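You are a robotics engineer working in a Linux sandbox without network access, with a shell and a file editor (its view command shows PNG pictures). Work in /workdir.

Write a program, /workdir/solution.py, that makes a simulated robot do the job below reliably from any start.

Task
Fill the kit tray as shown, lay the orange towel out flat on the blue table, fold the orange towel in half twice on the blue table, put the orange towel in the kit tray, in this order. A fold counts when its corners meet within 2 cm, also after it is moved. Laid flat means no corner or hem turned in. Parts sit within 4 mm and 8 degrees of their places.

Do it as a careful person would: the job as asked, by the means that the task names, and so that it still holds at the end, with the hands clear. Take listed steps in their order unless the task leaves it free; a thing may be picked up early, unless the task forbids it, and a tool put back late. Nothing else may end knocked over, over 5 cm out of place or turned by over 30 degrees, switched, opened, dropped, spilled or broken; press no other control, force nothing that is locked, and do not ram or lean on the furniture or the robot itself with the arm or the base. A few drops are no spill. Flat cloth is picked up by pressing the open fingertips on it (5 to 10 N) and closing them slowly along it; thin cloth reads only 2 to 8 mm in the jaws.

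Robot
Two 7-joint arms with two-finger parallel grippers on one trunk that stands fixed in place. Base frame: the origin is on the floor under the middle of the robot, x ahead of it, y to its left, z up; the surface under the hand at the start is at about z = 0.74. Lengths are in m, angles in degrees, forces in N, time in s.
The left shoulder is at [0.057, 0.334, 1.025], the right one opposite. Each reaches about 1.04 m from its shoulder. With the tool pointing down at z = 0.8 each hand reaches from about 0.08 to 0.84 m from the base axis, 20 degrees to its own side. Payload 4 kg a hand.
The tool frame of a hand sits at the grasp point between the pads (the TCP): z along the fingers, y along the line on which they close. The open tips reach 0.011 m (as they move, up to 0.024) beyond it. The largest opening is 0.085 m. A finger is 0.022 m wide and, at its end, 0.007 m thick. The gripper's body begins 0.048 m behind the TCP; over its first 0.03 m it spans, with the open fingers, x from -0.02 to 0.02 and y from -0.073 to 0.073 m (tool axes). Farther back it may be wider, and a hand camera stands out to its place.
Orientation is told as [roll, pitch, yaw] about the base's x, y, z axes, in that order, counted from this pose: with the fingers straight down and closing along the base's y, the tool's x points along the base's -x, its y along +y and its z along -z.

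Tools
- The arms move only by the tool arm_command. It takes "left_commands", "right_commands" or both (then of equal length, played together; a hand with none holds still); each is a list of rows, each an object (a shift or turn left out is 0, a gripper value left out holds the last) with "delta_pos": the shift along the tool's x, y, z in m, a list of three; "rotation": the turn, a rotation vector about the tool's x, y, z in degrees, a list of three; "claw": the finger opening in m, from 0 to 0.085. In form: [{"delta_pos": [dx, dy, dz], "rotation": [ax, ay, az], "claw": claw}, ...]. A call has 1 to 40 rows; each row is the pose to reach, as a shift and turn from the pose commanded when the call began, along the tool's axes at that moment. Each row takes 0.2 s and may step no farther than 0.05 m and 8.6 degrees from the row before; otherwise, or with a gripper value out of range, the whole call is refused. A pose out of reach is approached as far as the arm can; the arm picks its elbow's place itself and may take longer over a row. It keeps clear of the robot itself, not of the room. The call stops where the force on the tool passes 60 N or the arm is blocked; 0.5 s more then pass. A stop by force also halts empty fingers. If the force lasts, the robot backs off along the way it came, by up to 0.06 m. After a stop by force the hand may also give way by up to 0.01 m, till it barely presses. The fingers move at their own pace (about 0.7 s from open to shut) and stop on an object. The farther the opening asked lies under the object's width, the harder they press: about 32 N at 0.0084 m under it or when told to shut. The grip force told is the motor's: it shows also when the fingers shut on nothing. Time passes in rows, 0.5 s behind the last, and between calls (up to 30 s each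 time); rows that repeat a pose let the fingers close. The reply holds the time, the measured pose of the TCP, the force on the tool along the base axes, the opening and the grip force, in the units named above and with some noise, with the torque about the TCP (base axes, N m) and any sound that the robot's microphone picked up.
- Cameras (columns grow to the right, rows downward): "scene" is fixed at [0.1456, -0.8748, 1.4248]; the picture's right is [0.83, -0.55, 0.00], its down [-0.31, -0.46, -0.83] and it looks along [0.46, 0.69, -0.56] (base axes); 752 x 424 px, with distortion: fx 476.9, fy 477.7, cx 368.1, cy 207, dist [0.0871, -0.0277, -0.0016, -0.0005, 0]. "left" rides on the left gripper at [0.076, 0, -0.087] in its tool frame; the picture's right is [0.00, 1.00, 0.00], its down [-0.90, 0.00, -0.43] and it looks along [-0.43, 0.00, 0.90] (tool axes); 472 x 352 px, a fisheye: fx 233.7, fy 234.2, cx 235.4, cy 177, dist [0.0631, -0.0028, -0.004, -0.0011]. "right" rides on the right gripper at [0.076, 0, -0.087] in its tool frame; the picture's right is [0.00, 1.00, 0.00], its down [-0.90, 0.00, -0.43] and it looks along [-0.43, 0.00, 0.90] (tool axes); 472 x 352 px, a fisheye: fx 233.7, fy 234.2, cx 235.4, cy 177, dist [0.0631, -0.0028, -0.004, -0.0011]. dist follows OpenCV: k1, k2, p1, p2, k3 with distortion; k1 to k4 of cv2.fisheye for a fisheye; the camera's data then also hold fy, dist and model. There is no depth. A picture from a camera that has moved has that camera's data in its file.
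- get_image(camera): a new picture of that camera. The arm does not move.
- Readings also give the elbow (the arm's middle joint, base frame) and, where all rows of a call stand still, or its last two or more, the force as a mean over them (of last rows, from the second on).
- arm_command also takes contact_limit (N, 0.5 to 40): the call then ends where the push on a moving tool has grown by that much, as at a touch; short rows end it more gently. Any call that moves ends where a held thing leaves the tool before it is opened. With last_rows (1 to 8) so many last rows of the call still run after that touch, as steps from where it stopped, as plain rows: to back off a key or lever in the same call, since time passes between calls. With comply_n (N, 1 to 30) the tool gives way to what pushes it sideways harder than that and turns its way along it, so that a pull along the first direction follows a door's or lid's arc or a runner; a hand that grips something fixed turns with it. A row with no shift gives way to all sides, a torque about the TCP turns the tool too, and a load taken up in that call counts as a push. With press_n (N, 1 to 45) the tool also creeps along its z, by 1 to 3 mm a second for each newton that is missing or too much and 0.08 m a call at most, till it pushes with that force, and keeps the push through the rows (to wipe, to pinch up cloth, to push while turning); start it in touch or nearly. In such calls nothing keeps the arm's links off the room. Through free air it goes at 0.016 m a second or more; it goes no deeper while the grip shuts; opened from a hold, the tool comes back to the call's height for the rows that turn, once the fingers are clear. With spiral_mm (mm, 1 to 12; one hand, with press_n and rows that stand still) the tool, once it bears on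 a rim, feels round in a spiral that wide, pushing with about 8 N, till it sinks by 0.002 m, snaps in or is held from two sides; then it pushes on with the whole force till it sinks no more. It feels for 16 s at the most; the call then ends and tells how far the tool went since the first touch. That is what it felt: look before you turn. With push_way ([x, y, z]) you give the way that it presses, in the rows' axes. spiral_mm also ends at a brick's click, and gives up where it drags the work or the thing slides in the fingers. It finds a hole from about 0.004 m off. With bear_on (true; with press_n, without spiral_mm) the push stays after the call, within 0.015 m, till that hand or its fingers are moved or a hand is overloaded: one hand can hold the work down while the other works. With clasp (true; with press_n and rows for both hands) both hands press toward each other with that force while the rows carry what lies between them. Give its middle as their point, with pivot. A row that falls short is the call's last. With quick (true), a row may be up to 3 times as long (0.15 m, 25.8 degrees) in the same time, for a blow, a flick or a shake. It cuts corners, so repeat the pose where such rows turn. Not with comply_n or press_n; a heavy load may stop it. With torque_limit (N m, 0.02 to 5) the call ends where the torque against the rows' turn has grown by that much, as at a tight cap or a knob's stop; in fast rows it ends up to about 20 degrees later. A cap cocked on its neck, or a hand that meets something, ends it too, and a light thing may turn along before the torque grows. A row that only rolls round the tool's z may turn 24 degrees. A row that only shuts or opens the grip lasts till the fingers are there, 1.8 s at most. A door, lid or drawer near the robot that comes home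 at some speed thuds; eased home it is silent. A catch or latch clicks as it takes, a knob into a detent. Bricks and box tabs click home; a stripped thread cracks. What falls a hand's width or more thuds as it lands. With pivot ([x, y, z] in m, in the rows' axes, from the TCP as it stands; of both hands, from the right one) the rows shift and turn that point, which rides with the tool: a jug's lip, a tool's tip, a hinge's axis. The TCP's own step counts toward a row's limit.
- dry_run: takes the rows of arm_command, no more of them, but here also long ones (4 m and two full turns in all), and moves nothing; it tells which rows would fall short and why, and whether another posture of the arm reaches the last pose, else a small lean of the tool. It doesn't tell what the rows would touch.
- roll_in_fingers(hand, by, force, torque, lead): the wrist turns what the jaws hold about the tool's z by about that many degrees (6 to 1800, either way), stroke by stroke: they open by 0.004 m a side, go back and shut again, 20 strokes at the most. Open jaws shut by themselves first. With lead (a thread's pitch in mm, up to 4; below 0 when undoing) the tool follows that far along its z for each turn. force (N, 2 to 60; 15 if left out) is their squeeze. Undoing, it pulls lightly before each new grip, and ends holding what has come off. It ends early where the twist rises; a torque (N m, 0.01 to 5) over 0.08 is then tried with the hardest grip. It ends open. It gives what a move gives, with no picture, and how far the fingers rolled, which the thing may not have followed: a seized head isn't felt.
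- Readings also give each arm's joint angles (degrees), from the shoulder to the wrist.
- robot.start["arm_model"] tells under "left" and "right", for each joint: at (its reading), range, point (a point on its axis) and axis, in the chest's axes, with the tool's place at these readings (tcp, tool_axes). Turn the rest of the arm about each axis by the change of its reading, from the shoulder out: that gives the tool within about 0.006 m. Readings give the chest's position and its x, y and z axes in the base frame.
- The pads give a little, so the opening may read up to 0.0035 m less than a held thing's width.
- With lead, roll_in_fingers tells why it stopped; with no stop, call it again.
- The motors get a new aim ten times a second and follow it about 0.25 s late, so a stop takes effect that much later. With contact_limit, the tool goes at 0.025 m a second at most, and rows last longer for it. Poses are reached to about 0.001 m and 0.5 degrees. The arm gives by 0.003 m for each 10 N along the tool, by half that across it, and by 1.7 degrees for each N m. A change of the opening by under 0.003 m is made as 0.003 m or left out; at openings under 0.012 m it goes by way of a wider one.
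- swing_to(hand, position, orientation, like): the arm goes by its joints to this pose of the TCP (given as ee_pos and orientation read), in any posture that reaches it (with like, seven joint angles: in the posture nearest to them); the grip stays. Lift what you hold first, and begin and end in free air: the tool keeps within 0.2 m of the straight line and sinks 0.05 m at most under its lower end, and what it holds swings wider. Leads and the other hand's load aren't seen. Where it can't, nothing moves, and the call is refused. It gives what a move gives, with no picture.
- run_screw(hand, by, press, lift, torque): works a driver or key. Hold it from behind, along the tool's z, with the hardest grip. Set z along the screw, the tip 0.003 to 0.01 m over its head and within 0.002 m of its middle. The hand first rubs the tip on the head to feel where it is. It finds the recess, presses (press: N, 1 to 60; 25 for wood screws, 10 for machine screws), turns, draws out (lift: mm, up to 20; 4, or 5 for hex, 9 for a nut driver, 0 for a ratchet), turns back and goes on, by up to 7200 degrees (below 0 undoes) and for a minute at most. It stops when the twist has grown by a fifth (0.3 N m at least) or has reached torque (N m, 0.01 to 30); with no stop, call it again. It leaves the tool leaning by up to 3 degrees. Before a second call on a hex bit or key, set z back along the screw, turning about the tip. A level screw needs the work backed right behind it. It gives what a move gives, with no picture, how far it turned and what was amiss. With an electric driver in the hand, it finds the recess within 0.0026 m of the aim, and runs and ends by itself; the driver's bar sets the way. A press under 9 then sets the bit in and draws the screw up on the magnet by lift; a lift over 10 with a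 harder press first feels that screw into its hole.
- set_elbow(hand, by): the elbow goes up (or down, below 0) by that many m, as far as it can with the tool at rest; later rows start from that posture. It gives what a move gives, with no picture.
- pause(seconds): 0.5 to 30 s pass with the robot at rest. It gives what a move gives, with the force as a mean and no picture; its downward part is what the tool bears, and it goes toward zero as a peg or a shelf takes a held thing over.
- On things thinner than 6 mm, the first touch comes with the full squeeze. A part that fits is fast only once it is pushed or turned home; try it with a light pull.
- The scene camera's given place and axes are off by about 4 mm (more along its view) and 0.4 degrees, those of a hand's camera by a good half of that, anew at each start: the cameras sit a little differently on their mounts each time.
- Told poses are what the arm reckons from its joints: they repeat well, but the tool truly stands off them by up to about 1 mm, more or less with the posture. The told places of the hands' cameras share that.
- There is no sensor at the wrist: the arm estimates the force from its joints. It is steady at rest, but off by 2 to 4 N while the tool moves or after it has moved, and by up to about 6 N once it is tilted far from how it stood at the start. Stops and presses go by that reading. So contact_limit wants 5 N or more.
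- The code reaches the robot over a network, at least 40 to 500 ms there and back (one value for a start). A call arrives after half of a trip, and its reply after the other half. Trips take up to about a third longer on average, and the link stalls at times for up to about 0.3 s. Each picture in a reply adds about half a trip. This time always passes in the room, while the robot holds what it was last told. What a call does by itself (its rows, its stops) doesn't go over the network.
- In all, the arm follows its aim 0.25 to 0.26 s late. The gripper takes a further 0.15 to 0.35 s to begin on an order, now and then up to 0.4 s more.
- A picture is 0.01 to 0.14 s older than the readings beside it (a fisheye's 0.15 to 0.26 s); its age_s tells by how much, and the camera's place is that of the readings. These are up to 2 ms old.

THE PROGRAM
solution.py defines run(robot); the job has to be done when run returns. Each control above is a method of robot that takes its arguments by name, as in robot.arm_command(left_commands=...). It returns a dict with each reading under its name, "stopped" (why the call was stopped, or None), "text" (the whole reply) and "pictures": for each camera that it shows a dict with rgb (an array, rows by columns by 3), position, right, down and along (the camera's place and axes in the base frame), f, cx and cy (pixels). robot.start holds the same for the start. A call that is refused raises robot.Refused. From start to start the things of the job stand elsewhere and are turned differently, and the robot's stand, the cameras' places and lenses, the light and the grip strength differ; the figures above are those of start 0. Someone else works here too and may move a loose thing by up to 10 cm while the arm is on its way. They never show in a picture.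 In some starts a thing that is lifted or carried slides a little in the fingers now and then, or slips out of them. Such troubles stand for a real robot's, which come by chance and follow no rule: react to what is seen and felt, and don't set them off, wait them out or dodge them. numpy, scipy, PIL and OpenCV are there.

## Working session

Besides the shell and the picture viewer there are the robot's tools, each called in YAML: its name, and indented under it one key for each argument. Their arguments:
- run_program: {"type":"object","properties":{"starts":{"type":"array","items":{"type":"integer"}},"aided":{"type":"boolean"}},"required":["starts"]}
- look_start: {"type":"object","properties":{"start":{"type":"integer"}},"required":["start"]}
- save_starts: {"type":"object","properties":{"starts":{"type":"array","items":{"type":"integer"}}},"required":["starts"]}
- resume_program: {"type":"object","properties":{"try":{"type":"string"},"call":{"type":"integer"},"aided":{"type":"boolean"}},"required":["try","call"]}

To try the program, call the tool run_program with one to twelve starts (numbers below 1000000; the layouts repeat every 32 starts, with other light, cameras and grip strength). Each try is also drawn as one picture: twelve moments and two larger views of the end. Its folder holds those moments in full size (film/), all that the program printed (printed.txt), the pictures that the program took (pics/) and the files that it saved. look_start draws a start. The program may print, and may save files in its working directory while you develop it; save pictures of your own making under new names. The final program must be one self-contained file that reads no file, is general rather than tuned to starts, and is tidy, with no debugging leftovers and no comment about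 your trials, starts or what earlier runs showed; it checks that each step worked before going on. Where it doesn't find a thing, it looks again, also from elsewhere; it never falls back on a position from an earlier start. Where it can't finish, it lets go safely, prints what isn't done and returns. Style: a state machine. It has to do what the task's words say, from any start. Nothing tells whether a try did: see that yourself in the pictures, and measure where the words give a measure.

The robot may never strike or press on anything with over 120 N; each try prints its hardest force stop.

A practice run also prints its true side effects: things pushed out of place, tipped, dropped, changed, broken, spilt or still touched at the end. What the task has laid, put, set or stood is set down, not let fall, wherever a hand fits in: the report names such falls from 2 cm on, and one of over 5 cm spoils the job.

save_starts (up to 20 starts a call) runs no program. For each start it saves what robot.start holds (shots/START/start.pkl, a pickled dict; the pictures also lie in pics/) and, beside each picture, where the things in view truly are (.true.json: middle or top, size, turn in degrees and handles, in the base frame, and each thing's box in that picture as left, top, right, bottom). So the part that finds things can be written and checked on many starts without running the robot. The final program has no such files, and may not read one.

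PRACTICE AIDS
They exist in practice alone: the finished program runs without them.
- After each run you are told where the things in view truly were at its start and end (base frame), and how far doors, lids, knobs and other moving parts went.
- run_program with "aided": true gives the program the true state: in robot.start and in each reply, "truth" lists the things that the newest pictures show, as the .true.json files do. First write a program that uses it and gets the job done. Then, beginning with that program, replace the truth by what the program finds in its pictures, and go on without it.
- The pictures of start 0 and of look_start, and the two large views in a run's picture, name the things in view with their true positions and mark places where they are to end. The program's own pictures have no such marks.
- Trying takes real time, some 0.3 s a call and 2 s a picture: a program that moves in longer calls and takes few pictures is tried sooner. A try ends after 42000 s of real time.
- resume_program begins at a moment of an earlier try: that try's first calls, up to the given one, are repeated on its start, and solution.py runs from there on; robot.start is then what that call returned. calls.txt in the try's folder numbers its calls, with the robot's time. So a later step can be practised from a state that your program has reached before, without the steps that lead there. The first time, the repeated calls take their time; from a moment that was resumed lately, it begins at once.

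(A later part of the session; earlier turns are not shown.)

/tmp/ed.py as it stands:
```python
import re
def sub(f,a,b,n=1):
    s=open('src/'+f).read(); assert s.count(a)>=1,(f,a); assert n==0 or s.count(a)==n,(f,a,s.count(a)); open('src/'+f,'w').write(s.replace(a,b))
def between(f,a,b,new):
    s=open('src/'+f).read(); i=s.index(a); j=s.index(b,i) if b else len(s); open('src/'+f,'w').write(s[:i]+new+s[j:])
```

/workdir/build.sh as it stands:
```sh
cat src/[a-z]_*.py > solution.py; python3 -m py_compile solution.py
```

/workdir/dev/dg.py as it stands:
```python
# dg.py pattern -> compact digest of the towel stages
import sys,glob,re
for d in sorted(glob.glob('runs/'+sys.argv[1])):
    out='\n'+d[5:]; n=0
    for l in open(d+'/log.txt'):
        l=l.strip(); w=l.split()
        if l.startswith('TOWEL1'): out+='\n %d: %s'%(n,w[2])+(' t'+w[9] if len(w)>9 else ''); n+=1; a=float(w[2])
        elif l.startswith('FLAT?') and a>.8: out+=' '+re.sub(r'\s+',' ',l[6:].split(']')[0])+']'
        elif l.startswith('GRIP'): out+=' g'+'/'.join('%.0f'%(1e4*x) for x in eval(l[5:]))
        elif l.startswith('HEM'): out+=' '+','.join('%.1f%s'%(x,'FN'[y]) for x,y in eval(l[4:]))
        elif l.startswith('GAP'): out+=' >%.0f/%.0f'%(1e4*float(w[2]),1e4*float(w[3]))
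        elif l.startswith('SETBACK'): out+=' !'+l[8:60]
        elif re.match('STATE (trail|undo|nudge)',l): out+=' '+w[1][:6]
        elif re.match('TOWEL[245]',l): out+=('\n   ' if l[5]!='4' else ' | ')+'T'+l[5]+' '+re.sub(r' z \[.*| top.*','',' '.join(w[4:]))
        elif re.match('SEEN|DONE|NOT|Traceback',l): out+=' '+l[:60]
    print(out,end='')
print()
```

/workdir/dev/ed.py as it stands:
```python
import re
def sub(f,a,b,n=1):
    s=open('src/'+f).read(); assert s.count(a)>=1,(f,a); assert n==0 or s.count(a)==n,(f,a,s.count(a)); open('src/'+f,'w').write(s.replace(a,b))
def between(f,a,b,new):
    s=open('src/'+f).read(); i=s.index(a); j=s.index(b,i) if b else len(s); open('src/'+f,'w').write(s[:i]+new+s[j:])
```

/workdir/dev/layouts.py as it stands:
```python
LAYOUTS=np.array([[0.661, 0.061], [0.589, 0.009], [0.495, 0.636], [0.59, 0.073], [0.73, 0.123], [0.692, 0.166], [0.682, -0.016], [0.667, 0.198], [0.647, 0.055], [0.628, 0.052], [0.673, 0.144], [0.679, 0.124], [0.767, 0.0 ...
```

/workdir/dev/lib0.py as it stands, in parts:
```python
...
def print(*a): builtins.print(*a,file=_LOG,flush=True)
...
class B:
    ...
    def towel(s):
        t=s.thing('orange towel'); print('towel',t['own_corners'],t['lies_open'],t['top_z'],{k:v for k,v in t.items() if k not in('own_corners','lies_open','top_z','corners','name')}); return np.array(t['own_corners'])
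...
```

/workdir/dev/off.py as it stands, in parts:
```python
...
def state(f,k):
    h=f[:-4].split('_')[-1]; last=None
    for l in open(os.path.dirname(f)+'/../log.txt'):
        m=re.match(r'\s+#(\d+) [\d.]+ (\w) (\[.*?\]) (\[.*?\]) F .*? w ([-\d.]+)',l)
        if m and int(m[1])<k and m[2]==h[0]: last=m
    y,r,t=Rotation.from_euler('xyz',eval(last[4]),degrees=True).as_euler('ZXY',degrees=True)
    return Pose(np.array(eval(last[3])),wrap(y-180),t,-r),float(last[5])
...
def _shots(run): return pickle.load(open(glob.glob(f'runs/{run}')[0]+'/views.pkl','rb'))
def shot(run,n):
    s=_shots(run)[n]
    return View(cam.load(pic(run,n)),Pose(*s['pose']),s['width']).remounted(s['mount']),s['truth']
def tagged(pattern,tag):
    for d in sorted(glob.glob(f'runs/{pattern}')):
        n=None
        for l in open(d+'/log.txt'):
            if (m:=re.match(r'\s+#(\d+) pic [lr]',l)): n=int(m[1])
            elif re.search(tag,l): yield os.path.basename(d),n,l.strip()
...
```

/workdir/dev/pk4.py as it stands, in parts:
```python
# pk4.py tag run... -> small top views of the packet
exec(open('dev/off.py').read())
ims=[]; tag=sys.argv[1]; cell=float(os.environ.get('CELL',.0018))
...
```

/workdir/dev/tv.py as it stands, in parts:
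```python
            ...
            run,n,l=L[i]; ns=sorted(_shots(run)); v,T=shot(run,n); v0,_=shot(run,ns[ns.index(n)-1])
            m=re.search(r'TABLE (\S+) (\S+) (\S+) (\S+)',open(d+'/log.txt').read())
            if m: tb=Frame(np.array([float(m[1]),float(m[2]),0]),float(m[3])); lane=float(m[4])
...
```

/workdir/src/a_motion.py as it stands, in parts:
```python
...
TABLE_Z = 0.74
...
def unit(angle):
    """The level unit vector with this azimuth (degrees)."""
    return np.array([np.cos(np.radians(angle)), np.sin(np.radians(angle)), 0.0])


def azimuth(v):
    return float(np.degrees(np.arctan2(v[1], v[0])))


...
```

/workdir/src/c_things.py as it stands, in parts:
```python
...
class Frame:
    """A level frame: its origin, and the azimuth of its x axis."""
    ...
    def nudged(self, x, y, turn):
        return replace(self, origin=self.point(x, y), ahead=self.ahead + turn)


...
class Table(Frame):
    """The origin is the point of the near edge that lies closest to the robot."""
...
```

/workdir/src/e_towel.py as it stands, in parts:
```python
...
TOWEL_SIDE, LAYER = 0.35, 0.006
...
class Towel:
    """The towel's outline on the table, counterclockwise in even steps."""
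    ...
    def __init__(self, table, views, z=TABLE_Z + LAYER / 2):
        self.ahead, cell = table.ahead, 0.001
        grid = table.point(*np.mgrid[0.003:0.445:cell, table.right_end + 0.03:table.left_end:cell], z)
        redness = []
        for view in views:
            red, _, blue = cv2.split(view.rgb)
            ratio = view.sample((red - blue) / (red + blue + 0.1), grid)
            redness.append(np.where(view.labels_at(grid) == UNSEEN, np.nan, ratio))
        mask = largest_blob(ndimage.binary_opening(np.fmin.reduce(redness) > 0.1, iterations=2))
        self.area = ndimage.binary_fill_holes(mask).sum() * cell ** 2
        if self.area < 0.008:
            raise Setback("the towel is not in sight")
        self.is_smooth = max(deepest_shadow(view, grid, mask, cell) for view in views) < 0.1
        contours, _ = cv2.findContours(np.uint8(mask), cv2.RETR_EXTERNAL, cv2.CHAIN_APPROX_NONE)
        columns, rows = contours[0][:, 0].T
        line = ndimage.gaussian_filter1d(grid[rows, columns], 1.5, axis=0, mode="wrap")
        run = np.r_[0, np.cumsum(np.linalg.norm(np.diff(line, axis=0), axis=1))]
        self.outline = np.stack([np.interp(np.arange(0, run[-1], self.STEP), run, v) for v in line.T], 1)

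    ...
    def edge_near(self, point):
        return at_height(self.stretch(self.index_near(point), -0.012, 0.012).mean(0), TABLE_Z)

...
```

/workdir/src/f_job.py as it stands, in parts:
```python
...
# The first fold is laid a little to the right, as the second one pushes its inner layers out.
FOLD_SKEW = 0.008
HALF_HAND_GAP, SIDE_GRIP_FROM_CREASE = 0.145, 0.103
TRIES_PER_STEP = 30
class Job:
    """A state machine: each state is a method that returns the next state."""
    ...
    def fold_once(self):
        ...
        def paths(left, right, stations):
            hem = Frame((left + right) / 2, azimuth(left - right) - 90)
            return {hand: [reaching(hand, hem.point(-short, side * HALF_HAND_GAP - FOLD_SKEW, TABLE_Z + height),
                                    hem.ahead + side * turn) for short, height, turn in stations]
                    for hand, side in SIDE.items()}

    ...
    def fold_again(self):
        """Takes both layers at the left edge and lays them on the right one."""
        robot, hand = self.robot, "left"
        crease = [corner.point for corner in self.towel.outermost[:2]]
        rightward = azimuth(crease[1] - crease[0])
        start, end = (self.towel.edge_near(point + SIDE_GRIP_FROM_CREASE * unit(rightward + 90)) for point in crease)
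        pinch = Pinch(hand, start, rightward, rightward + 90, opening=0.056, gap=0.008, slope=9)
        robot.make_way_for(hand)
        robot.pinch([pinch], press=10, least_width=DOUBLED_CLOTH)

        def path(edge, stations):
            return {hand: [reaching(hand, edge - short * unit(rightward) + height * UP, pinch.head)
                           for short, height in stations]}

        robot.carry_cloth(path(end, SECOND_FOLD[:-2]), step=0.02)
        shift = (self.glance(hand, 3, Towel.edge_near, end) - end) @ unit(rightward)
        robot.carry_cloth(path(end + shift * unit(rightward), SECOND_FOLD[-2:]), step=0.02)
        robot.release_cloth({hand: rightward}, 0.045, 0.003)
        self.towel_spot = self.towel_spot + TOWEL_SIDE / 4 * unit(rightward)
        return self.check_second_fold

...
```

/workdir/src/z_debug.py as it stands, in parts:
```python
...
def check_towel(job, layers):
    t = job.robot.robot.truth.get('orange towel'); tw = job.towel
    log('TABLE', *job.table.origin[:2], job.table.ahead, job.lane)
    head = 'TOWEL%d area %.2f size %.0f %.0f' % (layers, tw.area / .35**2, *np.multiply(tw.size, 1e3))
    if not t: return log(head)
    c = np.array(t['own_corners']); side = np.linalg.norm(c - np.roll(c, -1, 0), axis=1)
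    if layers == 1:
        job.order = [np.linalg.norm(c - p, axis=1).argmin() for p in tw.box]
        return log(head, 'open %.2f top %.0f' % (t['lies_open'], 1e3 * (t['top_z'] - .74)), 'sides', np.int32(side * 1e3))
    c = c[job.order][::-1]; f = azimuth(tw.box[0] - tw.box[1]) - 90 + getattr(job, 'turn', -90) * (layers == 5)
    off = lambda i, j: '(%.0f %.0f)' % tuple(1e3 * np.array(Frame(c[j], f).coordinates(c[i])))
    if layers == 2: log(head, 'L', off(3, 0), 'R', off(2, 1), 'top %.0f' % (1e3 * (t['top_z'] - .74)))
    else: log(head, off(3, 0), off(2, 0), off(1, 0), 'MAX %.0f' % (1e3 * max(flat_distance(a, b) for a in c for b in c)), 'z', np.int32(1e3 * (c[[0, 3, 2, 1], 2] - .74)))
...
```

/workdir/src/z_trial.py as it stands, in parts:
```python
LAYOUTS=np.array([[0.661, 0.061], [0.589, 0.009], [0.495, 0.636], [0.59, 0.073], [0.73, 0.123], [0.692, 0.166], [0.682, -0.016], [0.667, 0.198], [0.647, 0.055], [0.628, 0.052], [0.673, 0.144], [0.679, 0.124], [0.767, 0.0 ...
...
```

```bash
cd /workdir && cat > /tmp/e.py <<'E'
exec(open('dev/ed.py').read())
sub('f_job.py','hem = Frame((left + right) / 2, azimuth(left - right) - 90)','hem = Frame((left + right) / 2, azimuth(left - right) - 90).nudged(*FOLD_SKEW)')
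sub('f_job.py','side * HALF_HAND_GAP - FOLD_SKEW, TABLE_Z + height),','side * HALF_HAND_GAP, TABLE_Z + height),')
sub('f_job.py','FOLD_SKEW = 0.008','FOLD_SKEW = 0.0, -0.008, 0.8')
sub('f_job.py','HALF_HAND_GAP, SIDE_GRIP_FROM_CREASE = 0.145, 0.103','HALF_HAND_GAP = 0.145\nFROM_CREASE = 0.103, 0.105  # where the second fold is taken up and laid down')
sub('f_job.py','''        start, end = (self.towel.edge_near(point + SIDE_GRIP_FROM_CREASE * unit(rightward + 90)) for point in crease)''',
'''        start, end = (self.towel.edge_near(point + by * unit(rightward + 90)) for point, by in zip(crease, FROM_CREASE))''')
sub('z_debug.py',"getattr(job, 'turn', -90)","0")
sub('z_debug.py',"*np.multiply(tw.size, 1e3))","*np.multiply(tw.size, 1e3)) + ('' if tw.is_smooth or layers == 1 else ' ROUGH')")
E
python3 /tmp/e.py
cat > dev/var_head.py <<'E'
class Trial(Job):
    looks = 0
    def __init__(s, robot):
        s.layout = np.linalg.norm(LAYOUTS - robot.truth['orange towel']['centre'][:2], axis=1).argmin(); s.v = s.layout % len(VARIANTS)
        log('SETBACK V%d' % s.v); globals().update(VARIANTS[s.v]); Job.__init__(s, robot)
    def inspect_towel(s):
        s.looks += 1
        return Job.inspect_towel(s) if s.looks < 9 else None
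E
(cat dev/layouts.py dev/var_head.py; echo "VARIANTS = [{}, dict(STOWING_PATH=STOWING_PATH[:-2] + ((.005, -.032, .029), (-.005, .01, .029)))]") > src/z_trial.py; sh build.sh
cat > /tmp/sm.py <<'E'
exec(open('dev/off.py').read())
log=lambda *a:None
import time
for layers in (1,2,4,5):
  out=[]
  for run,n,l in tagged('05[2-4]_*','^TOWEL%d'%layers):
    if layers==1 and float(l.split()[2])<.93: continue
    ns=sorted(_shots(run)); vs=[shot(run,k)[0] for k in (ns[ns.index(n)-1],n)]
    m=re.search(r'TABLE (\S+) (\S+) (\S+) (\S+)',open('runs/'+run+'/log.txt').read())
    tb=Table(np.array([float(m[1]),float(m[2]),0]),float(m[3]),-.7,.6)
    vals=[]; ds=deepest_shadow
    def deepest_shadow(*a): vals.append(ds(*a)); return vals[-1]
    t=time.time(); tw=Towel(tb,vs,TABLE_Z+layers*LAYER/2); t=time.time()-t; deepest_shadow=ds
    out.append((round(float(max(vals)),3),round(float(min(vals)),3),run[9:],l.split()[2]))
  out.sort(); print(layers,out[-6:],t)
E
python3 /tmp/sm.py
```

```text
1 [(0.025, 0.024, '83', '0.98'), (0.026, 0.024, '83', '0.95'), (0.027, 0.024, '83', '0.97'), (0.028, 0.028, '107', '0.99'), (0.035, 0.026, '85', '0.98'), (0.063, 0.037, '100', '0.95')] 0.5108621120452881
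2 [(0.026, 0.024, '115', '0.50'), (0.026, 0.024, '83', '0.50'), (0.027, 0.022, '87', '0.50'), (0.028, 0.022, '90', '0.50'), (0.03, 0.027, '107', '0.50'), (0.031, 0.025, '85', '0.50')] 0.5312333106994629
4 [(0.029, 0.027, '80', '0.25'), (0.031, 0.024, '115', '0.25'), (0.033, 0.028, '85', '0.25'), (0.035, 0.025, '90', '0.25'), (0.32, 0.196, '109', '0.25'), (0.346, 0.236, '81', '0.24')] 0.4866812229156494
5 [(0.039, 0.028, '94', '0.25'), (0.039, 0.038, '86', '0.24'), (0.048, 0.032, '82', '0.24'), (0.165, 0.142, '100', '0.25'), (0.266, 0.261, '109', '0.25'), (0.294, 0.243, '109', '0.26')] 0.5028605461120605
```

```bash
cd /workdir && sed -i 's/self.is_smooth = max(deepest/self.is_smooth = min(deepest/' src/e_towel.py && sh build.sh && tail -12 solution.py | cut -c1-150
```

```text
    log('GLANCE', hand[0], f(seen - expected), extra)
Job.snap = lambda *a: None
LAYOUTS=np.array([[0.661, 0.061], [0.589, 0.009], [0.495, 0.636], [0.59, 0.073], [0.73, 0.123], [0.692, 0.166], [0.682, -0.016], [0.667, 0.198], [0.64
class Trial(Job):
    looks = 0
    def __init__(s, robot):
        s.layout = np.linalg.norm(LAYOUTS - robot.truth['orange towel']['centre'][:2], axis=1).argmin(); s.v = s.layout % len(VARIANTS)
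        log('SETBACK V%d' % s.v); globals().update(VARIANTS[s.v]); Job.__init__(s, robot)
    def inspect_towel(s):
        s.looks += 1
        return Job.inspect_towel(s) if s.looks < 9 else None
VARIANTS = [{}, dict(STOWING_PATH=STOWING_PATH[:-2] + ((.005, -.032, .029), (-.005, .01, .029)))]
```

run_program:
  starts: [117,118,119,120,121,122,123,124,125,126,127,128]
  aided: true

```text
start 117: the program ran to its end; ended at 718 s after 324 calls; force stops 0; side effects: none; picture: runs/055_start117/film.png
truly, at the start (base frame, m): gloss bottle middle [0.413, 0.459, 0.798], turned -123.0 degrees; rain repellent bottle middle [0.799, 0.456, 0.783], turned -136.0 degrees; scent vial middle [0.615, 0.501, 0.773], turned -89.0 degrees; wax pot middle [0.441, 0.196, 0.764], turned -108.0 degrees; applicator block middle [0.554, 0.516, 0.766], turned 6.0 degrees; orange towel middle [0.649, 0.238, 0.759], its own corners [[0.712, 0.305, 0.745], [0.726, 0.159, 0.743], [0.618, 0.103, 0.757], [0.581, 0.401, 0.743]], 36% lying open; blue table top [0.744, 0.04, 0.74], turned -90.0 degrees; kit tray top [0.545, -0.295, 0.744], turned -90.0 degrees
truly, at the end (base frame, m): gloss bottle middle [0.701, -0.198, 0.806], turned 132.0 degrees; rain repellent bottle middle [0.701, -0.244, 0.791], turned -143.0 degrees; scent vial middle [0.701, -0.285, 0.781], turned -79.0 degrees; wax pot middle [0.702, -0.338, 0.772], turned 132.0 degrees; applicator block middle [0.701, -0.394, 0.774], turned -90.0 degrees; orange towel middle [0.544, -0.283, 0.756], its own corners [[0.624, -0.359, 0.766], [0.62, -0.353, 0.747], [0.622, -0.363, 0.748], [0.622, -0.366, 0.753]], 26% lying open; blue table top [0.744, 0.04, 0.74], turned -90.0 degrees; kit tray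 top [0.544, -0.294, 0.744], turned -90.0 degrees; wheel nut middle [0.49, -0.9, 0.755], turned -90.0 degrees; wheel nut middle [0.585, -0.89, 0.755], turned -90.0 degrees
Done: the tray is filled, and the towel lies folded in it.

start 118: the program ran to its end; ended at 731 s after 311 calls; force stops 0; side effects: none; picture: runs/055_start118/film.png
truly, at the start (base frame, m): gloss bottle middle [0.564, 0.503, 0.798], turned 42.0 degrees; rain repellent bottle middle [0.431, 0.039, 0.783], turned -162.0 degrees; scent vial middle [0.722, 0.331, 0.773], turned 173.0 degrees; wax pot middle [0.441, 0.295, 0.764], turned 84.0 degrees; applicator block middle [0.435, 0.13, 0.766], turned 73.0 degrees; orange towel middle [0.661, 0.164, 0.759], its own corners [[0.724, 0.226, 0.743], [0.72, 0.072, 0.743], [0.623, 0.039, 0.743], [0.618, 0.335, 0.743]], 36% lying open; blue table top [0.744, -0.06, 0.74], turned -90.0 degrees; kit tray top [0.545, -0.395, 0.744], turned -90.0 degrees; kit tray middle [0.58, -0.395, 0.756], turned -90.0 degrees
truly, at the end (base frame, m): gloss bottle middle [0.706, -0.308, 0.806], turned -14.0 degrees; rain repellent bottle middle [0.705, -0.357, 0.791], turned 60.0 degrees; scent vial middle [0.704, -0.398, 0.781], turned -2.0 degrees; wax pot middle [0.703, -0.449, 0.772], turned -38.0 degrees; applicator block middle [0.7, -0.504, 0.774], turned -92.0 degrees; orange towel middle [0.547, -0.393, 0.756], its own corners [[0.624, -0.473, 0.768], [0.616, -0.471, 0.747], [0.617, -0.482, 0.747], [0.619, -0.48, 0.764]], 26% lying open; blue table top [0.744, -0.06, 0.74], turned -90.0 degrees; kit tray top [0.547, -0.4, 0.744], turned -92.0 degrees; wheel nut middle [0.49, -1.0, 0.755], turned -90.0 degrees;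 wheel nut middle [0.585, -0.99, 0.755], turned -90.0 degrees
Done: the tray is filled, and the towel lies folded in it.

start 119: the program ran to its end; ended at 756 s after 291 calls; force stops 0; side effects: none; picture: runs/055_start119/film.png
truly, at the start (base frame, m): gloss bottle middle [0.514, 0.444, 0.798], turned 134.0 degrees; rain repellent bottle middle [0.441, 0.14, 0.783], turned 80.0 degrees; scent vial middle [0.749, 0.282, 0.773], turned 19.0 degrees; wax pot middle [0.445, 0.034, 0.764], turned -64.0 degrees; applicator block middle [0.513, 0.298, 0.766], turned 84.0 degrees; orange towel middle [0.616, 0.044, 0.76], its own corners [[0.663, 0.132, 0.743], [0.714, -0.007, 0.745], [0.637, -0.095, 0.76], [0.492, 0.169, 0.743]], 36% lying open; blue table top [0.744, -0.11, 0.74], turned -90.0 degrees; kit tray top [0.545, -0.445, 0.744], turned -90.0 degrees
truly, at the end (base frame, m): gloss bottle middle [0.702, -0.35, 0.806], turned 74.0 degrees; rain repellent bottle middle [0.702, -0.398, 0.791], turned -56.0 degrees; scent vial middle [0.702, -0.44, 0.781], turned -146.0 degrees; wax pot middle [0.702, -0.491, 0.772], turned -169.0 degrees; applicator block middle [0.702, -0.547, 0.774], turned -90.0 degrees; orange towel middle [0.539, -0.438, 0.756], its own corners [[0.624, -0.499, 0.766], [0.619, -0.506, 0.747], [0.621, -0.514, 0.75], [0.623, -0.514, 0.755]], 26% lying open; blue table top [0.744, -0.11, 0.74], turned -90.0 degrees; kit tray top [0.545, -0.446, 0.744], turned -90.0 degrees; folded t-shirt middle [0.615, 0.878, 0.769], turned -89.0 degrees; folded t-shirt middle [0.611, 0.868, 0.749], turned -91.0 degrees; wheel nut middle [0.49, -1.05, 0.755], turned -90.0 degrees; wheel nut middle [0.585, -1.04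, 0.755], turned -90.0 degrees
Done: the tray is filled, and the towel lies folded in it.

start 120: the program ran to its end; ended at 823 s after 330 calls; force stops 0; side effects: none; picture: runs/055_start120/film.png
truly, at the start (base frame, m): gloss bottle middle [0.407, 0.291, 0.798], turned 96.0 degrees; rain repellent bottle middle [0.626, 0.417, 0.783], turned 86.0 degrees; scent vial middle [0.423, 0.41, 0.773], turned -96.0 degrees; wax pot middle [0.444, 0.22, 0.764], turned -79.0 degrees; applicator block middle [0.731, 0.197, 0.766], turned 101.0 degrees; orange towel middle [0.668, 0.114, 0.759], its own corners [[0.709, 0.177, 0.743], [0.752, 0.041, 0.743], [0.653, -0.019, 0.743], [0.564, 0.274, 0.743]], 39% lying open; blue table top [0.744, -0.11, 0.74], turned -90.0 degrees; kit tray top [0.545, -0.445, 0.744], turned -90.0 degrees
truly, at the end (base frame, m): gloss bottle middle [0.702, -0.347, 0.806], turned 36.0 degrees; rain repellent bottle middle [0.702, -0.396, 0.791], turned -87.0 degrees; scent vial middle [0.702, -0.436, 0.781], turned -66.0 degrees; wax pot middle [0.703, -0.488, 0.772], turned 161.0 degrees; applicator block middle [0.703, -0.544, 0.774], turned -90.0 degrees; orange towel middle [0.538, -0.435, 0.756], its own corners [[0.615, -0.513, 0.764], [0.609, -0.504, 0.747], [0.618, -0.515, 0.747], [0.615, -0.52, 0.75]], 27% lying open; blue table top [0.744, -0.11, 0.74], turned -90.0 degrees; kit tray top [0.545, -0.445, 0.744], turned -90.0 degrees; folded t-shirt middle [0.615, 0.878, 0.769], turned -89.0 degrees; folded t-shirt middle [0.611, 0.868, 0.749], turned -91.0 degrees; wheel nut middle [0.49, -1.05, 0.755], turned -90.0 degrees; wheel nut middle [0.585, -1.04, 0.755], turned -90.0 degrees
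Done: the tray is filled, and the towel lies folded in it.

start 121: the program ran to its end; ended at 800 s after 347 calls; force stops 0; side effects: none; picture: runs/055_start121/film.png
truly, at the start (base frame, m): gloss bottle middle [0.427, 0.054, 0.798], turned 81.0 degrees; rain repellent bottle middle [0.698, 0.248, 0.783], turned 53.0 degrees; scent vial middle [0.5, 0.331, 0.773], turned 112.0 degrees; wax pot middle [0.461, 0.197, 0.764], turned -92.0 degrees; applicator block middle [0.625, 0.281, 0.766], turned 77.0 degrees; orange towel middle [0.609, 0.004, 0.76], its own corners [[0.646, 0.087, 0.745], [0.71, -0.039, 0.747], [0.64, -0.121, 0.743], [0.486, 0.13, 0.743]], 35% lying open; blue table top [0.744, -0.16, 0.74], turned -90.0 degrees; kit tray top [0.545, -0.495, 0.744], turned -90.0 degrees
truly, at the end (base frame, m): gloss bottle middle [0.703, -0.397, 0.806], turned 36.0 degrees; rain repellent bottle middle [0.702, -0.446, 0.791], turned -116.0 degrees; scent vial middle [0.703, -0.486, 0.781], turned 141.0 degrees; wax pot middle [0.703, -0.538, 0.772], turned 161.0 degrees; applicator block middle [0.703, -0.594, 0.774], turned -90.0 degrees; orange towel middle [0.541, -0.489, 0.756], its own corners [[0.629, -0.549, 0.765], [0.623, -0.558, 0.747], [0.624, -0.562, 0.751], [0.629, -0.562, 0.757]], 26% lying open; blue table top [0.744, -0.16, 0.74], turned -90.0 degrees; kit tray top [0.546, -0.495, 0.744], turned -90.0 degrees; folded t-shirt middle [0.615, 0.828, 0.769], turned -89.0 degrees; folded t-shirt middle [0.611, 0.818, 0.749], turned -91.0 degrees; wheel nut middle [0.49, -1.1, 0.755], turned -90.0 degrees
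Done: the tray is filled, and the towel lies folded in it.

start 122: the program ran to its end; ended at 715 s after 324 calls; force stops 0; side effects: none; picture: runs/055_start122/film.png
truly, at the start (base frame, m): gloss bottle middle [0.648, 0.336, 0.798], turned 19.0 degrees; rain repellent bottle middle [0.733, 0.221, 0.783], turned -126.0 degrees; scent vial middle [0.492, 0.215, 0.773], turned -178.0 degrees; wax pot middle [0.548, 0.293, 0.764], turned 170.0 degrees; applicator block middle [0.718, 0.338, 0.766], turned 46.0 degrees; orange towel middle [0.739, 0.082, 0.759], its own corners [[0.779, 0.163, 0.743], [0.833, 0.028, 0.749], [0.762, -0.043, 0.743], [0.625, 0.218, 0.743]], 35% lying open; blue table top [0.844, -0.11, 0.74], turned -90.0 degrees; kit tray top [0.645, -0.445, 0.744], turned -90.0 degrees
truly, at the end (base frame, m): gloss bottle middle [0.803, -0.347, 0.806], turned -28.0 degrees; rain repellent bottle middle [0.804, -0.395, 0.791], turned -114.0 degrees; scent vial middle [0.803, -0.437, 0.781], turned -178.0 degrees; wax pot middle [0.803, -0.488, 0.772], turned 64.0 degrees; applicator block middle [0.804, -0.545, 0.774], turned 90.0 degrees; orange towel middle [0.645, -0.435, 0.758], its own corners [[0.721, -0.514, 0.764], [0.715, -0.507, 0.747], [0.717, -0.517, 0.749], [0.719, -0.522, 0.758]], 26% lying open; blue table top [0.844, -0.11, 0.74], turned -90.0 degrees; kit tray top [0.646, -0.445, 0.744], turned -90.0 degrees; folded t-shirt middle [0.715, 0.878, 0.769], turned -89.0 degrees
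Done: the tray is filled, and the towel lies folded in it.

start 123: the program ran to its end; ended at 763 s after 323 calls; force stops 0; side effects: none; picture: runs/055_start123/film.png
truly, at the start (base frame, m): gloss bottle middle [0.526, 0.003, 0.798], turned -28.0 degrees; rain repellent bottle middle [0.54, 0.327, 0.783], turned -66.0 degrees; scent vial middle [0.693, 0.419, 0.773], turned 64.0 degrees; wax pot middle [0.636, 0.338, 0.764], turned -131.0 degrees; applicator block middle [0.468, 0.2, 0.766], turned -153.0 degrees; orange towel middle [0.683, 0.106, 0.76], its own corners [[0.719, 0.189, 0.743], [0.781, 0.057, 0.747], [0.699, -0.025, 0.743], [0.564, 0.206, 0.743]], 34% lying open; blue table top [0.794, -0.06, 0.74], turned -90.0 degrees; kit tray top [0.595, -0.395, 0.744], turned -90.0 degrees
truly, at the end (base frame, m): gloss bottle middle [0.752, -0.298, 0.806], turned -58.0 degrees; rain repellent bottle middle [0.752, -0.345, 0.791], turned -51.0 degrees; scent vial middle [0.753, -0.387, 0.781], turned 57.0 degrees; wax pot middle [0.752, -0.439, 0.772], turned 101.0 degrees; applicator block middle [0.751, -0.495, 0.774], turned 90.0 degrees; orange towel middle [0.596, -0.379, 0.756], its own corners [[0.666, -0.463, 0.766], [0.663, -0.459, 0.747], [0.663, -0.468, 0.749], [0.66, -0.473, 0.752]], 26% lying open; blue table top [0.794, -0.06, 0.74], turned -90.0 degrees; kit tray top [0.595, -0.395, 0.744], turned -90.0 degrees; wheel nut middle [0.54, -1.0, 0.755], turned -90.0 degrees; folded t-shirt middle [0.665, 0.928, 0.769], turned -89.0 degrees; folded t-shirt middle [0.661, 0.918, 0.749], turned -91.0 degrees; wheel nut middle [0.635, -0.99, 0.755], turned -90.0 degrees
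Done: the tray is filled, and the towel lies folded in it.

start 124: the program ran to its end; ended at 683 s after 313 calls; force stops 0; side effects: none; picture: runs/055_start124/film.png
truly, at the start (base frame, m): gloss bottle middle [0.461, 0.426, 0.798], turned 125.0 degrees; rain repellent bottle middle [0.447, 0.243, 0.783], turned -98.0 degrees; scent vial middle [0.53, 0.344, 0.773], turned 124.0 degrees; wax pot middle [0.439, 0.157, 0.764], turned -13.0 degrees; applicator block middle [0.824, 0.368, 0.766], turned 116.0 degrees; orange towel middle [0.633, 0.089, 0.76], its own corners [[0.681, 0.133, 0.743], [0.698, -0.002, 0.748], [0.614, -0.042, 0.757], [0.573, 0.249, 0.743]], 34% lying open; blue table top [0.744, -0.11, 0.74], turned -90.0 degrees; kit tray top [0.545, -0.445, 0.744], turned -90.0 degrees; kit tray middle [0.58, -0.445, 0.756], turned -90.0 degrees
truly, at the end (base frame, m): gloss bottle middle [0.703, -0.346, 0.806], turned 65.0 degrees; rain repellent bottle middle [0.702, -0.394, 0.791], turned -83.0 degrees; scent vial middle [0.702, -0.435, 0.781], turned 154.0 degrees; wax pot middle [0.703, -0.488, 0.772], turned -117.0 degrees; applicator block middle [0.702, -0.544, 0.774], turned -90.0 degrees; orange towel middle [0.547, -0.432, 0.757], its own corners [[0.612, -0.519, 0.768], [0.609, -0.511, 0.747], [0.613, -0.52, 0.748], [0.612, -0.529, 0.749]], 26% lying open; blue table top [0.744, -0.11, 0.74], turned -90.0 degrees; kit tray top [0.545, -0.444, 0.744], turned -90.0 degrees; folded t-shirt middle [0.615, 0.878, 0.769], turned -89.0 degrees; wheel nut middle [0.49, -1.05, 0.755], turned -90.0 degrees; wheel nut middle [0.585, -1.04, 0.755], turned -90.0 degrees
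Done: the tray is filled, and the towel lies folded in it.

start 125: the program ran to its end; ended at 707 s after 310 calls; force stops 0; side effects: none; picture: runs/055_start125/film.png
truly, at the start (base frame, m): gloss bottle middle [0.516, 0.237, 0.798], turned -63.0 degrees; rain repellent bottle middle [0.785, 0.267, 0.783], turned 2.0 degrees; scent vial middle [0.703, 0.244, 0.773], turned -43.0 degrees; wax pot middle [0.489, 0.338, 0.764], turned -160.0 degrees; applicator block middle [0.426, 0.124, 0.766], turned 84.0 degrees; orange towel middle [0.612, 0.015, 0.759], its own corners [[0.654, 0.09, 0.743], [0.7, -0.051, 0.747], [0.602, -0.12, 0.743], [0.517, 0.12, 0.743]], 35% lying open; blue table top [0.744, -0.16, 0.74], turned -90.0 degrees; kit tray top [0.545, -0.495, 0.744], turned -90.0 degrees; kit tray middle [0.58, -0.495, 0.756], turned -90.0 degrees
truly, at the end (base frame, m): gloss bottle middle [0.704, -0.4, 0.806], turned -107.0 degrees; rain repellent bottle middle [0.702, -0.448, 0.791], turned -169.0 degrees; scent vial middle [0.702, -0.489, 0.781], turned 168.0 degrees; wax pot middle [0.702, -0.54, 0.772], turned -175.0 degrees; applicator block middle [0.702, -0.597, 0.774], turned -90.0 degrees; orange towel middle [0.545, -0.492, 0.756], its own corners [[0.627, -0.557, 0.767], [0.625, -0.56, 0.747], [0.626, -0.57, 0.748], [0.628, -0.571, 0.753]], 26% lying open; blue table top [0.744, -0.16, 0.74], turned -90.0 degrees; kit tray top [0.545, -0.496, 0.744], turned -90.0 degrees; folded t-shirt middle [0.615, 0.828, 0.769], turned -89.0 degrees; folded t-shirt middle [0.611, 0.818, 0.749], turned -91.0 degrees; wheel nut middle [0.49, -1.1, 0.755], turned -90.0 degrees
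Done: the tray is filled, and the towel lies folded in it.

start 126: the program ran to its end; ended at 720 s after 308 calls; force stops 0; side effects: none; picture: runs/055_start126/film.png
truly, at the start (base frame, m): gloss bottle middle [0.481, 0.415, 0.798], turned -141.0 degrees; rain repellent bottle middle [0.749, 0.392, 0.783], turned 88.0 degrees; scent vial middle [0.486, 0.116, 0.773], turned -105.0 degrees; wax pot middle [0.693, 0.278, 0.764], turned 45.0 degrees; applicator block middle [0.472, 0.219, 0.766], turned -138.0 degrees; orange towel middle [0.66, 0.089, 0.76], its own corners [[0.702, 0.175, 0.743], [0.758, 0.038, 0.744], [0.669, -0.053, 0.756], [0.548, 0.218, 0.743]], 35% lying open; blue table top [0.794, -0.06, 0.74], turned -90.0 degrees; kit tray top [0.595, -0.395, 0.744], turned -90.0 degrees; folded t-shirt middle [0.665, 0.928, 0.769], turned -89.0 degrees; folded t-shirt middle [0.661, 0.918, 0.749], turned -91.0 degrees
truly, at the end (base frame, m): gloss bottle middle [0.751, -0.296, 0.806], turned 158.0 degrees; rain repellent bottle middle [0.752, -0.345, 0.791], turned 79.0 degrees; scent vial middle [0.752, -0.385, 0.781], turned -74.0 degrees; wax pot middle [0.752, -0.438, 0.772], turned -98.0 degrees; applicator block middle [0.751, -0.495, 0.774], turned 90.0 degrees; orange towel middle [0.596, -0.384, 0.756], its own corners [[0.664, -0.468, 0.765], [0.66, -0.46, 0.747], [0.663, -0.473, 0.747], [0.668, -0.474, 0.761]], 26% lying open; blue table top [0.794, -0.06, 0.74], turned -90.0 degrees; kit tray top [0.595, -0.395, 0.744], turned -90.0 degrees; wheel nut middle [0.54, -1.0, 0.755], turned -90.0 degrees; folded t-shirt middle [0.665, 0.928, 0.769], turned -89.0 degrees; folded t-shirt middle [0.661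, 0.918, 0.749], turned -91.0 degrees; wheel nut middle [0.635, -0.99, 0.755], turned -90.0 degrees
Done: the tray is filled, and the towel lies folded in it.

start 127: the program ran to its end; ended at 834 s after 386 calls; force stops 0; side effects: none; picture: runs/055_start127/film.png
truly, at the start (base frame, m): gloss bottle middle [0.482, 0.274, 0.798], turned -113.0 degrees; rain repellent bottle middle [0.544, 0.25, 0.783], turned -94.0 degrees; scent vial middle [0.67, 0.206, 0.773], turned 12.0 degrees; wax pot middle [0.44, 0.11, 0.764], turned -68.0 degrees; applicator block middle [0.566, 0.393, 0.766], turned 18.0 degrees; orange towel middle [0.643, -0.006, 0.76], its own corners [[0.689, 0.038, 0.743], [0.708, -0.099, 0.745], [0.626, -0.136, 0.757], [0.574, 0.157, 0.743]], 35% lying open; blue table top [0.744, -0.16, 0.74], turned -90.0 degrees; kit tray top [0.545, -0.495, 0.744], turned -90.0 degrees
truly, at the end (base frame, m): gloss bottle middle [0.707, -0.394, 0.806], turned -168.0 degrees; rain repellent bottle middle [0.705, -0.441, 0.791], turned -55.0 degrees; scent vial middle [0.704, -0.483, 0.781], turned -135.0 degrees; wax pot middle [0.703, -0.535, 0.772], turned -175.0 degrees; applicator block middle [0.702, -0.59, 0.774], turned -91.0 degrees; orange towel middle [0.546, -0.472, 0.757], its own corners [[0.621, -0.555, 0.765], [0.617, -0.548, 0.747], [0.612, -0.562, 0.747], [0.618, -0.561, 0.752]], 25% lying open; blue table top [0.744, -0.16, 0.74], turned -90.0 degrees; kit tray top [0.547, -0.487, 0.744], turned -91.0 degrees; folded t-shirt middle [0.615, 0.828, 0.769], turned -89.0 degrees; folded t-shirt middle [0.611, 0.818, 0.749], turned -91.0 degrees; wheel nut middle [0.49, -1.1, 0.755], turned -90.0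 degrees
Done: the tray is filled, and the towel lies folded in it.

start 128: the program ran to its end; ended at 896 s after 373 calls; force stops 0; side effects: none; picture: runs/055_start128/film.png
truly, at the start (base frame, m): gloss bottle middle [0.771, 0.319, 0.798], turned 16.0 degrees; rain repellent bottle middle [0.522, 0.451, 0.783], turned 104.0 degrees; scent vial middle [0.456, -0.041, 0.773], turned 102.0 degrees; wax pot middle [0.582, 0.357, 0.764], turned 113.0 degrees; applicator block middle [0.687, 0.208, 0.766], turned -104.0 degrees; orange towel middle [0.661, 0.061, 0.76], its own corners [[0.711, 0.133, 0.743], [0.746, -0.009, 0.748], [0.653, -0.071, 0.743], [0.568, 0.214, 0.743]], 36% lying open; blue table top [0.744, -0.11, 0.74], turned -90.0 degrees; kit tray top [0.545, -0.445, 0.744], turned -90.0 degrees; kit tray middle [0.58, -0.445, 0.756], turned -90.0 degrees
truly, at the end (base frame, m): gloss bottle middle [0.703, -0.346, 0.806], turned -59.0 degrees; rain repellent bottle middle [0.704, -0.395, 0.791], turned -77.0 degrees; scent vial middle [0.704, -0.435, 0.781], turned 105.0 degrees; wax pot middle [0.703, -0.488, 0.772], turned 125.0 degrees; applicator block middle [0.704, -0.543, 0.774], turned 90.0 degrees; orange towel middle [0.548, -0.431, 0.756], its own corners [[0.609, -0.521, 0.767], [0.611, -0.513, 0.747], [0.612, -0.522, 0.748], [0.613, -0.527, 0.751]], 27% lying open; blue table top [0.744, -0.11, 0.74], turned -90.0 degrees; kit tray top [0.546, -0.444, 0.744], turned -90.0 degrees; folded t-shirt middle [0.615, 0.878, 0.769], turned -89.0 degrees; folded t-shirt middle [0.611, 0.868, 0.749], turned -91.0 degrees; wheel nut middle [0.49, -1.05, 0.755], turned -90.0 degrees; wheel nut middle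 [0.585, -1.04, 0.755], turned -90.0 degrees
Done: the tray is filled, and the towel lies folded in it.
```

```bash
cd /workdir && python3 dev/dg.py "055_*"
```

```text
055_start117 !V1
 0: 0.33 t74 4.8N,10.2F g44/28 >44/28
 1: 0.97 t10 [339 339 340 342] g40/28
   T2 359 174 L (-3 -16) R (-2 -1) g112 | T4 178 175 (-5 -15) (-2 -11) (0 -10) MAX 16 g124
   T5 187 180 (-2 -7) (-2 -4) (-4 6) MAX 13
055_start118 !V0
 0: 0.33 t76 6.9N g57/27 >49/23
 1: 0.96 t22 [313 336 341 341] 2.3N,7.9F g49/27 >49/27
 2: 0.98 t9 [339 338 342 342] g49/27
   T2 360 176 L (2 -13) R (-1 0) g122 | T4 177 181 (-1 -9) (-6 -16) (-5 -16) MAX 17 g106
   T5 188 184 (-4 -7) (-6 -10) (-8 1) MAX 11
055_start119 !V1
 0: 0.34 t79 5.0N,11.0F g48/33 >45/27
 1: 0.96 t12 [342 331 338 340] g48/36
   T2 360 175 L (-1 -14) R (-2 0) g120 | T4 179 177 (-1 -13) (-3 -14) (-1 -14) MAX 14 g132
   T5 186 183 (-2 -15) (-4 -15) (-5 -7) MAX 15
055_start120 !V0 !the applicator block has moved
 0: 0.37 t74 1.6N,7.6F g43/33 >43/26
 1: 0.96 t10 [337 331 338 342] g40/26
   T2 357 176 L (4 -14) R (-0 -3) g125 | T4 176 173 (3 -12) (5 -14) (5 -10) MAX 15 g112
   T5 187 178 (0 -7) (3 -2) (-6 9) MAX 17
055_start121 !V1 !the wax pot has moved
 0: 0.33 t77 5.6N g48/40 >44/32
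 1: 0.95 t11 [339 328 338 342] 3.2N,8.3F g44/40 >44/36
 2: 0.96 t9 [341 332 337 340] g44/40
   T2 356 173 L (-2 -14) R (-2 2) g128 | T4 176 178 (-0 -11) (-3 -15) (-2 -16) MAX 16 g149
   T5 181 181 (-1 -13) (-6 -13) (-7 -9) MAX 14
055_start122 !V0 !a move ended early (out of reach)
 0: 0.34 t74 5.5N g53/35 >53/35
 1: 0.97 t9 [340 332 334 343] g49/32
   T2 361 176 L (4 -15) R (-4 -3) g101 | T4 185 176 (2 -11) (-2 -9) (2 -6) MAX 11 g133
   T5 189 184 (-2 -8) (-4 -3) (-6 7) MAX 16
055_start123 !V1
 0: 0.33 t75 4.3N,9.3F g43/29 >43/29
 1: 0.98 t22 [339 322 343 343] 3.2F,4.1N g29/41 >29/41
 2: 0.99 t9 [341 342 341 338] g43/36
   T2 356 176 L (-0 -9) R (-0 -5) g108 | T4 182 177 (-1 -17) (-3 -14) (-2 -9) MAX 17 g108
   T5 191 181 (-4 -11) (-2 -5) (-4 4) MAX 14
055_start124 !V0 !the applicator block has moved
 0: 0.33 t75 4.7N,10.3F g48/24 >43/24
 1: 0.97 t14 [340 334 343 340] g41/36
   T2 362 178 L (5 -16) R (-1 -2) g101 | T4 184 175 (2 -14) (5 -10) (5 -7) MAX 14 g103
   T5 194 183 (2 -10) (1 -1) (-4 7) MAX 18
055_start125 !V1
 0: 0.33 t73 4.3N,8.5F g44/27 >41/24
 1: 0.97 t11 [340 339 341 338] g44/27
   T2 359 175 L (4 -13) R (-1 -4) g122 | T4 178 175 (-0 -12) (-0 -16) (1 -12) MAX 16 g122
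   T5 184 180 (0 -14) (-2 -13) (-2 -3) MAX 14
055_start126 !V0
 0: 0.34 t78 4.6N,9.3F g48/32 >36/24
 1: 0.97 t9 [340 336 339 342] g48/29
   T2 359 178 L (7 -13) R (-1 -5) g89 | T4 181 175 (4 -9) (3 -13) (4 -8) MAX 13 g108
   T5 191 181 (5 -5) (-0 -5) (-5 7) MAX 16
055_start127 !V1 !a move ended early (stopped in row 28 (right hand):  !a move ended early (out of reach)
 0: 0.32 t75 4.9N,10.7F g46/49 >46/23
 1: 0.95 t12 [339 331 335 338] 3.0N,8.4F g46/42 >42/34
 2: 0.96 t10 [337 334 341 338] g46/46
   T2 357 173 L (-2 -18) R (-3 -3) g91 | T4 175 176 (1 -9) (-3 -9) (1 -7) MAX 9 g133
   T5 185 181 (-2 -6) (-8 -8) (-5 7) MAX 15
055_start128 !V0 !a move ended early (stopped in row 32 (right hand):  !the wax pot has moved
 0: 0.35 t76 3.8N,9.7F g43/32 >43/29
 1: 0.97 t12 [342 331 339 344] g43/32
   T2 358 178 L (4 -16) R (0 0) g99 | T4 181 176 (6 -10) (4 -9) (5 -8) MAX 12 g136
   T5 192 183 (5 -5) (3 -0) (0 8) MAX 14
```

```bash
cd /workdir; for r in 122 127; do n=$(grep -n "SETBACK.*out of reach" runs/055_start$r/log.txt | head -1 | cut -d: -f1); sed -n "$((n-7)),$((n+7))p" runs/055_start$r/log.txt | sed 's/ F \[[^]]*\]//' | cut -c1-230; echo; done; grep -h "^SETBACK" runs/05*/log.txt | sed 's/row [0-9]*//; s/the .* has moved/X moved/' | grep -v "SETBACK V" | cut -c1-120 | sort | uniq -c | sort -rn
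```

```text
   #96 206.4 r [0.8006, -0.3983, 0.8013] [0.4, 29.9, -119.8] w 0.0308 20.4 q [-11, 70, 19, 40, 130, -72, -86] {'contact_limit': 7} 
DEPTH 0.2
DEPTH 0.2
   #97 208.2 r [0.8006, -0.3984, 0.8013] [0.4, 30.0, -119.8] w 0.0522 0.1 q [-11, 70, 19, 40, 130, -72, -86]  
   #98 209.8 r [0.7998, -0.3988, 0.9047] [0.4, 29.9, -119.8] w 0.0522 0.0 q [-12, 64, 22, 33, 130, -82, -93]  
STATE choose_move
   #99 214.1 r [0.7168, -0.2939, 0.9113] [-0.1, 34.2, 146.7] w 0.0851 0.0 q [50, 84, 111, 86, 92, -77, -175]  ['right hand out of reach, approached as far as the arm can: row 15 (row 15: joint 7 at its end (1 is at the shoulder); 
SETBACK a move ended early (out of reach)
STATE recover
   #100 214.8 l [0.3668, 0.7761, 1.0397] [0.0, 14.9, -124.9] w 0.0851 0.1 q [-48, 22, 12, 83, -6, 61, 5]  
   #101 215.6 r [0.7165, -0.2939, 0.9298] [-0.2, 34.0, 146.8] w 0.0851 0.1 q [50, 82, 111, 85, 94, -78, -175]  
   #102 220.0 r [0.3665, -0.7752, 1.042] [0.2, 15.1, 125.0] w 0.0851 0.0 q [-12, 55, 105, 84, 113, -95, -132]  
   #103 231.6 r [0.3665, -0.7761, 1.0398] [-0.1, 15.0, 125.2] w 0.0851 0.0 q [-18, 30, 61, 84, -33, 68, 27]  
STATE survey
   #104 235.1 l [0.6565, 0.3695, 1.079] [0.0, 12.2, -176.8] w 0.0851 0.1 q [-7, 31, -5, 59, 3, 77, -1]  

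   #265 540.8 r [0.7026, -0.5867, 0.803] [0.1, 20.2, 88.8] w 0.0623 0.1 q [-33, 80, -76, 49, -88, -92, 74]  
   #266 542.4 r [0.7024, -0.5865, 0.9104] [0.0, 20.1, 88.8] w 0.0623 0.2 q [-30, 71, -77, 42, -92, -99, 81]  
STATE choose_move
   #267 545.2 r [0.64, -0.4479, 0.9045] [-0.1, 35.2, 113.4] w 0.0851 0.0 q [-31, 65, -78, 88, -85, -97, 60]  
   #268 545.9 r [0.64, -0.4479, 0.9045] [-0.1, 35.2, 113.3] w 0.0851 0.1 q [-31, 65, -78, 88, -85, -97, 60]  
   #269 pic right
   #270 550.1 r [0.5677, -0.6276, 0.9085] [-0.3, 35.2, -168.3] w 0.0851 0.0 q [-79, 92, -116, 96, -89, -81, 175]  ['right hand out of reach, approached as far as the arm can: row 16 (row 16: joint 7 at its end (1 is at the shoulde
SETBACK a move ended early (out of reach)
STATE recover
   #271 550.8 l [0.3672, 0.7759, 1.0401] [-0.1, 14.9, -125.0] w 0.0847 0.1 q [-51, 22, 7, 82, -4, 61, 3]  
   #272 551.5 r [0.5674, -0.6272, 0.9307] [-0.2, 35.1, -168.3] w 0.0851 0.1 q [-79, 89, -117, 95, -90, -82, 175]  
   #273 554.9 r [0.3664, -0.7769, 1.04] [-0.2, 14.9, 125.0] w 0.0851 0.0 q [-93, 62, -108, 81, -104, -100, 131]  
   #274 567.0 r [0.3671, -0.7763, 1.0399] [0.0, 15.1, 125.1] w 0.0851 0.0 q [-18, 30, 62, 84, -34, 68, 27]  
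STATE survey
   #275 570.3 l [0.5674, 0.3435, 1.0793] [0.0, 12.0, -178.7] w 0.0847 0.1 q [-10, 19, -13, 79, 5, 70, -4]  

     15 SETBACK X moved
     14 SETBACK a move ended early (stopped in  (right hand): the held thing left the tool; the commanded pose is now the measur
      3 SETBACK the applicator block does not go into its pocket
      3 SETBACK a move ended early (out of reach)
      2 SETBACK the wax pot does not go into its pocket
      2 SETBACK the gloss bottle does not go into its pocket
      1 SETBACK the scent vial does not go into its pocket
      1 SETBACK the rain repellent bottle does not go into its pocket
      1 SETBACK it found no way there; nothing moved
      1 SETBACK a move ended early (stopped in  (right hand): the force on the tool passed its limit at 60 N (the readings are f
      1 SETBACK a move ended early (stopped in  (left hand): the held thing left the tool; the commanded pose is now the measure
```

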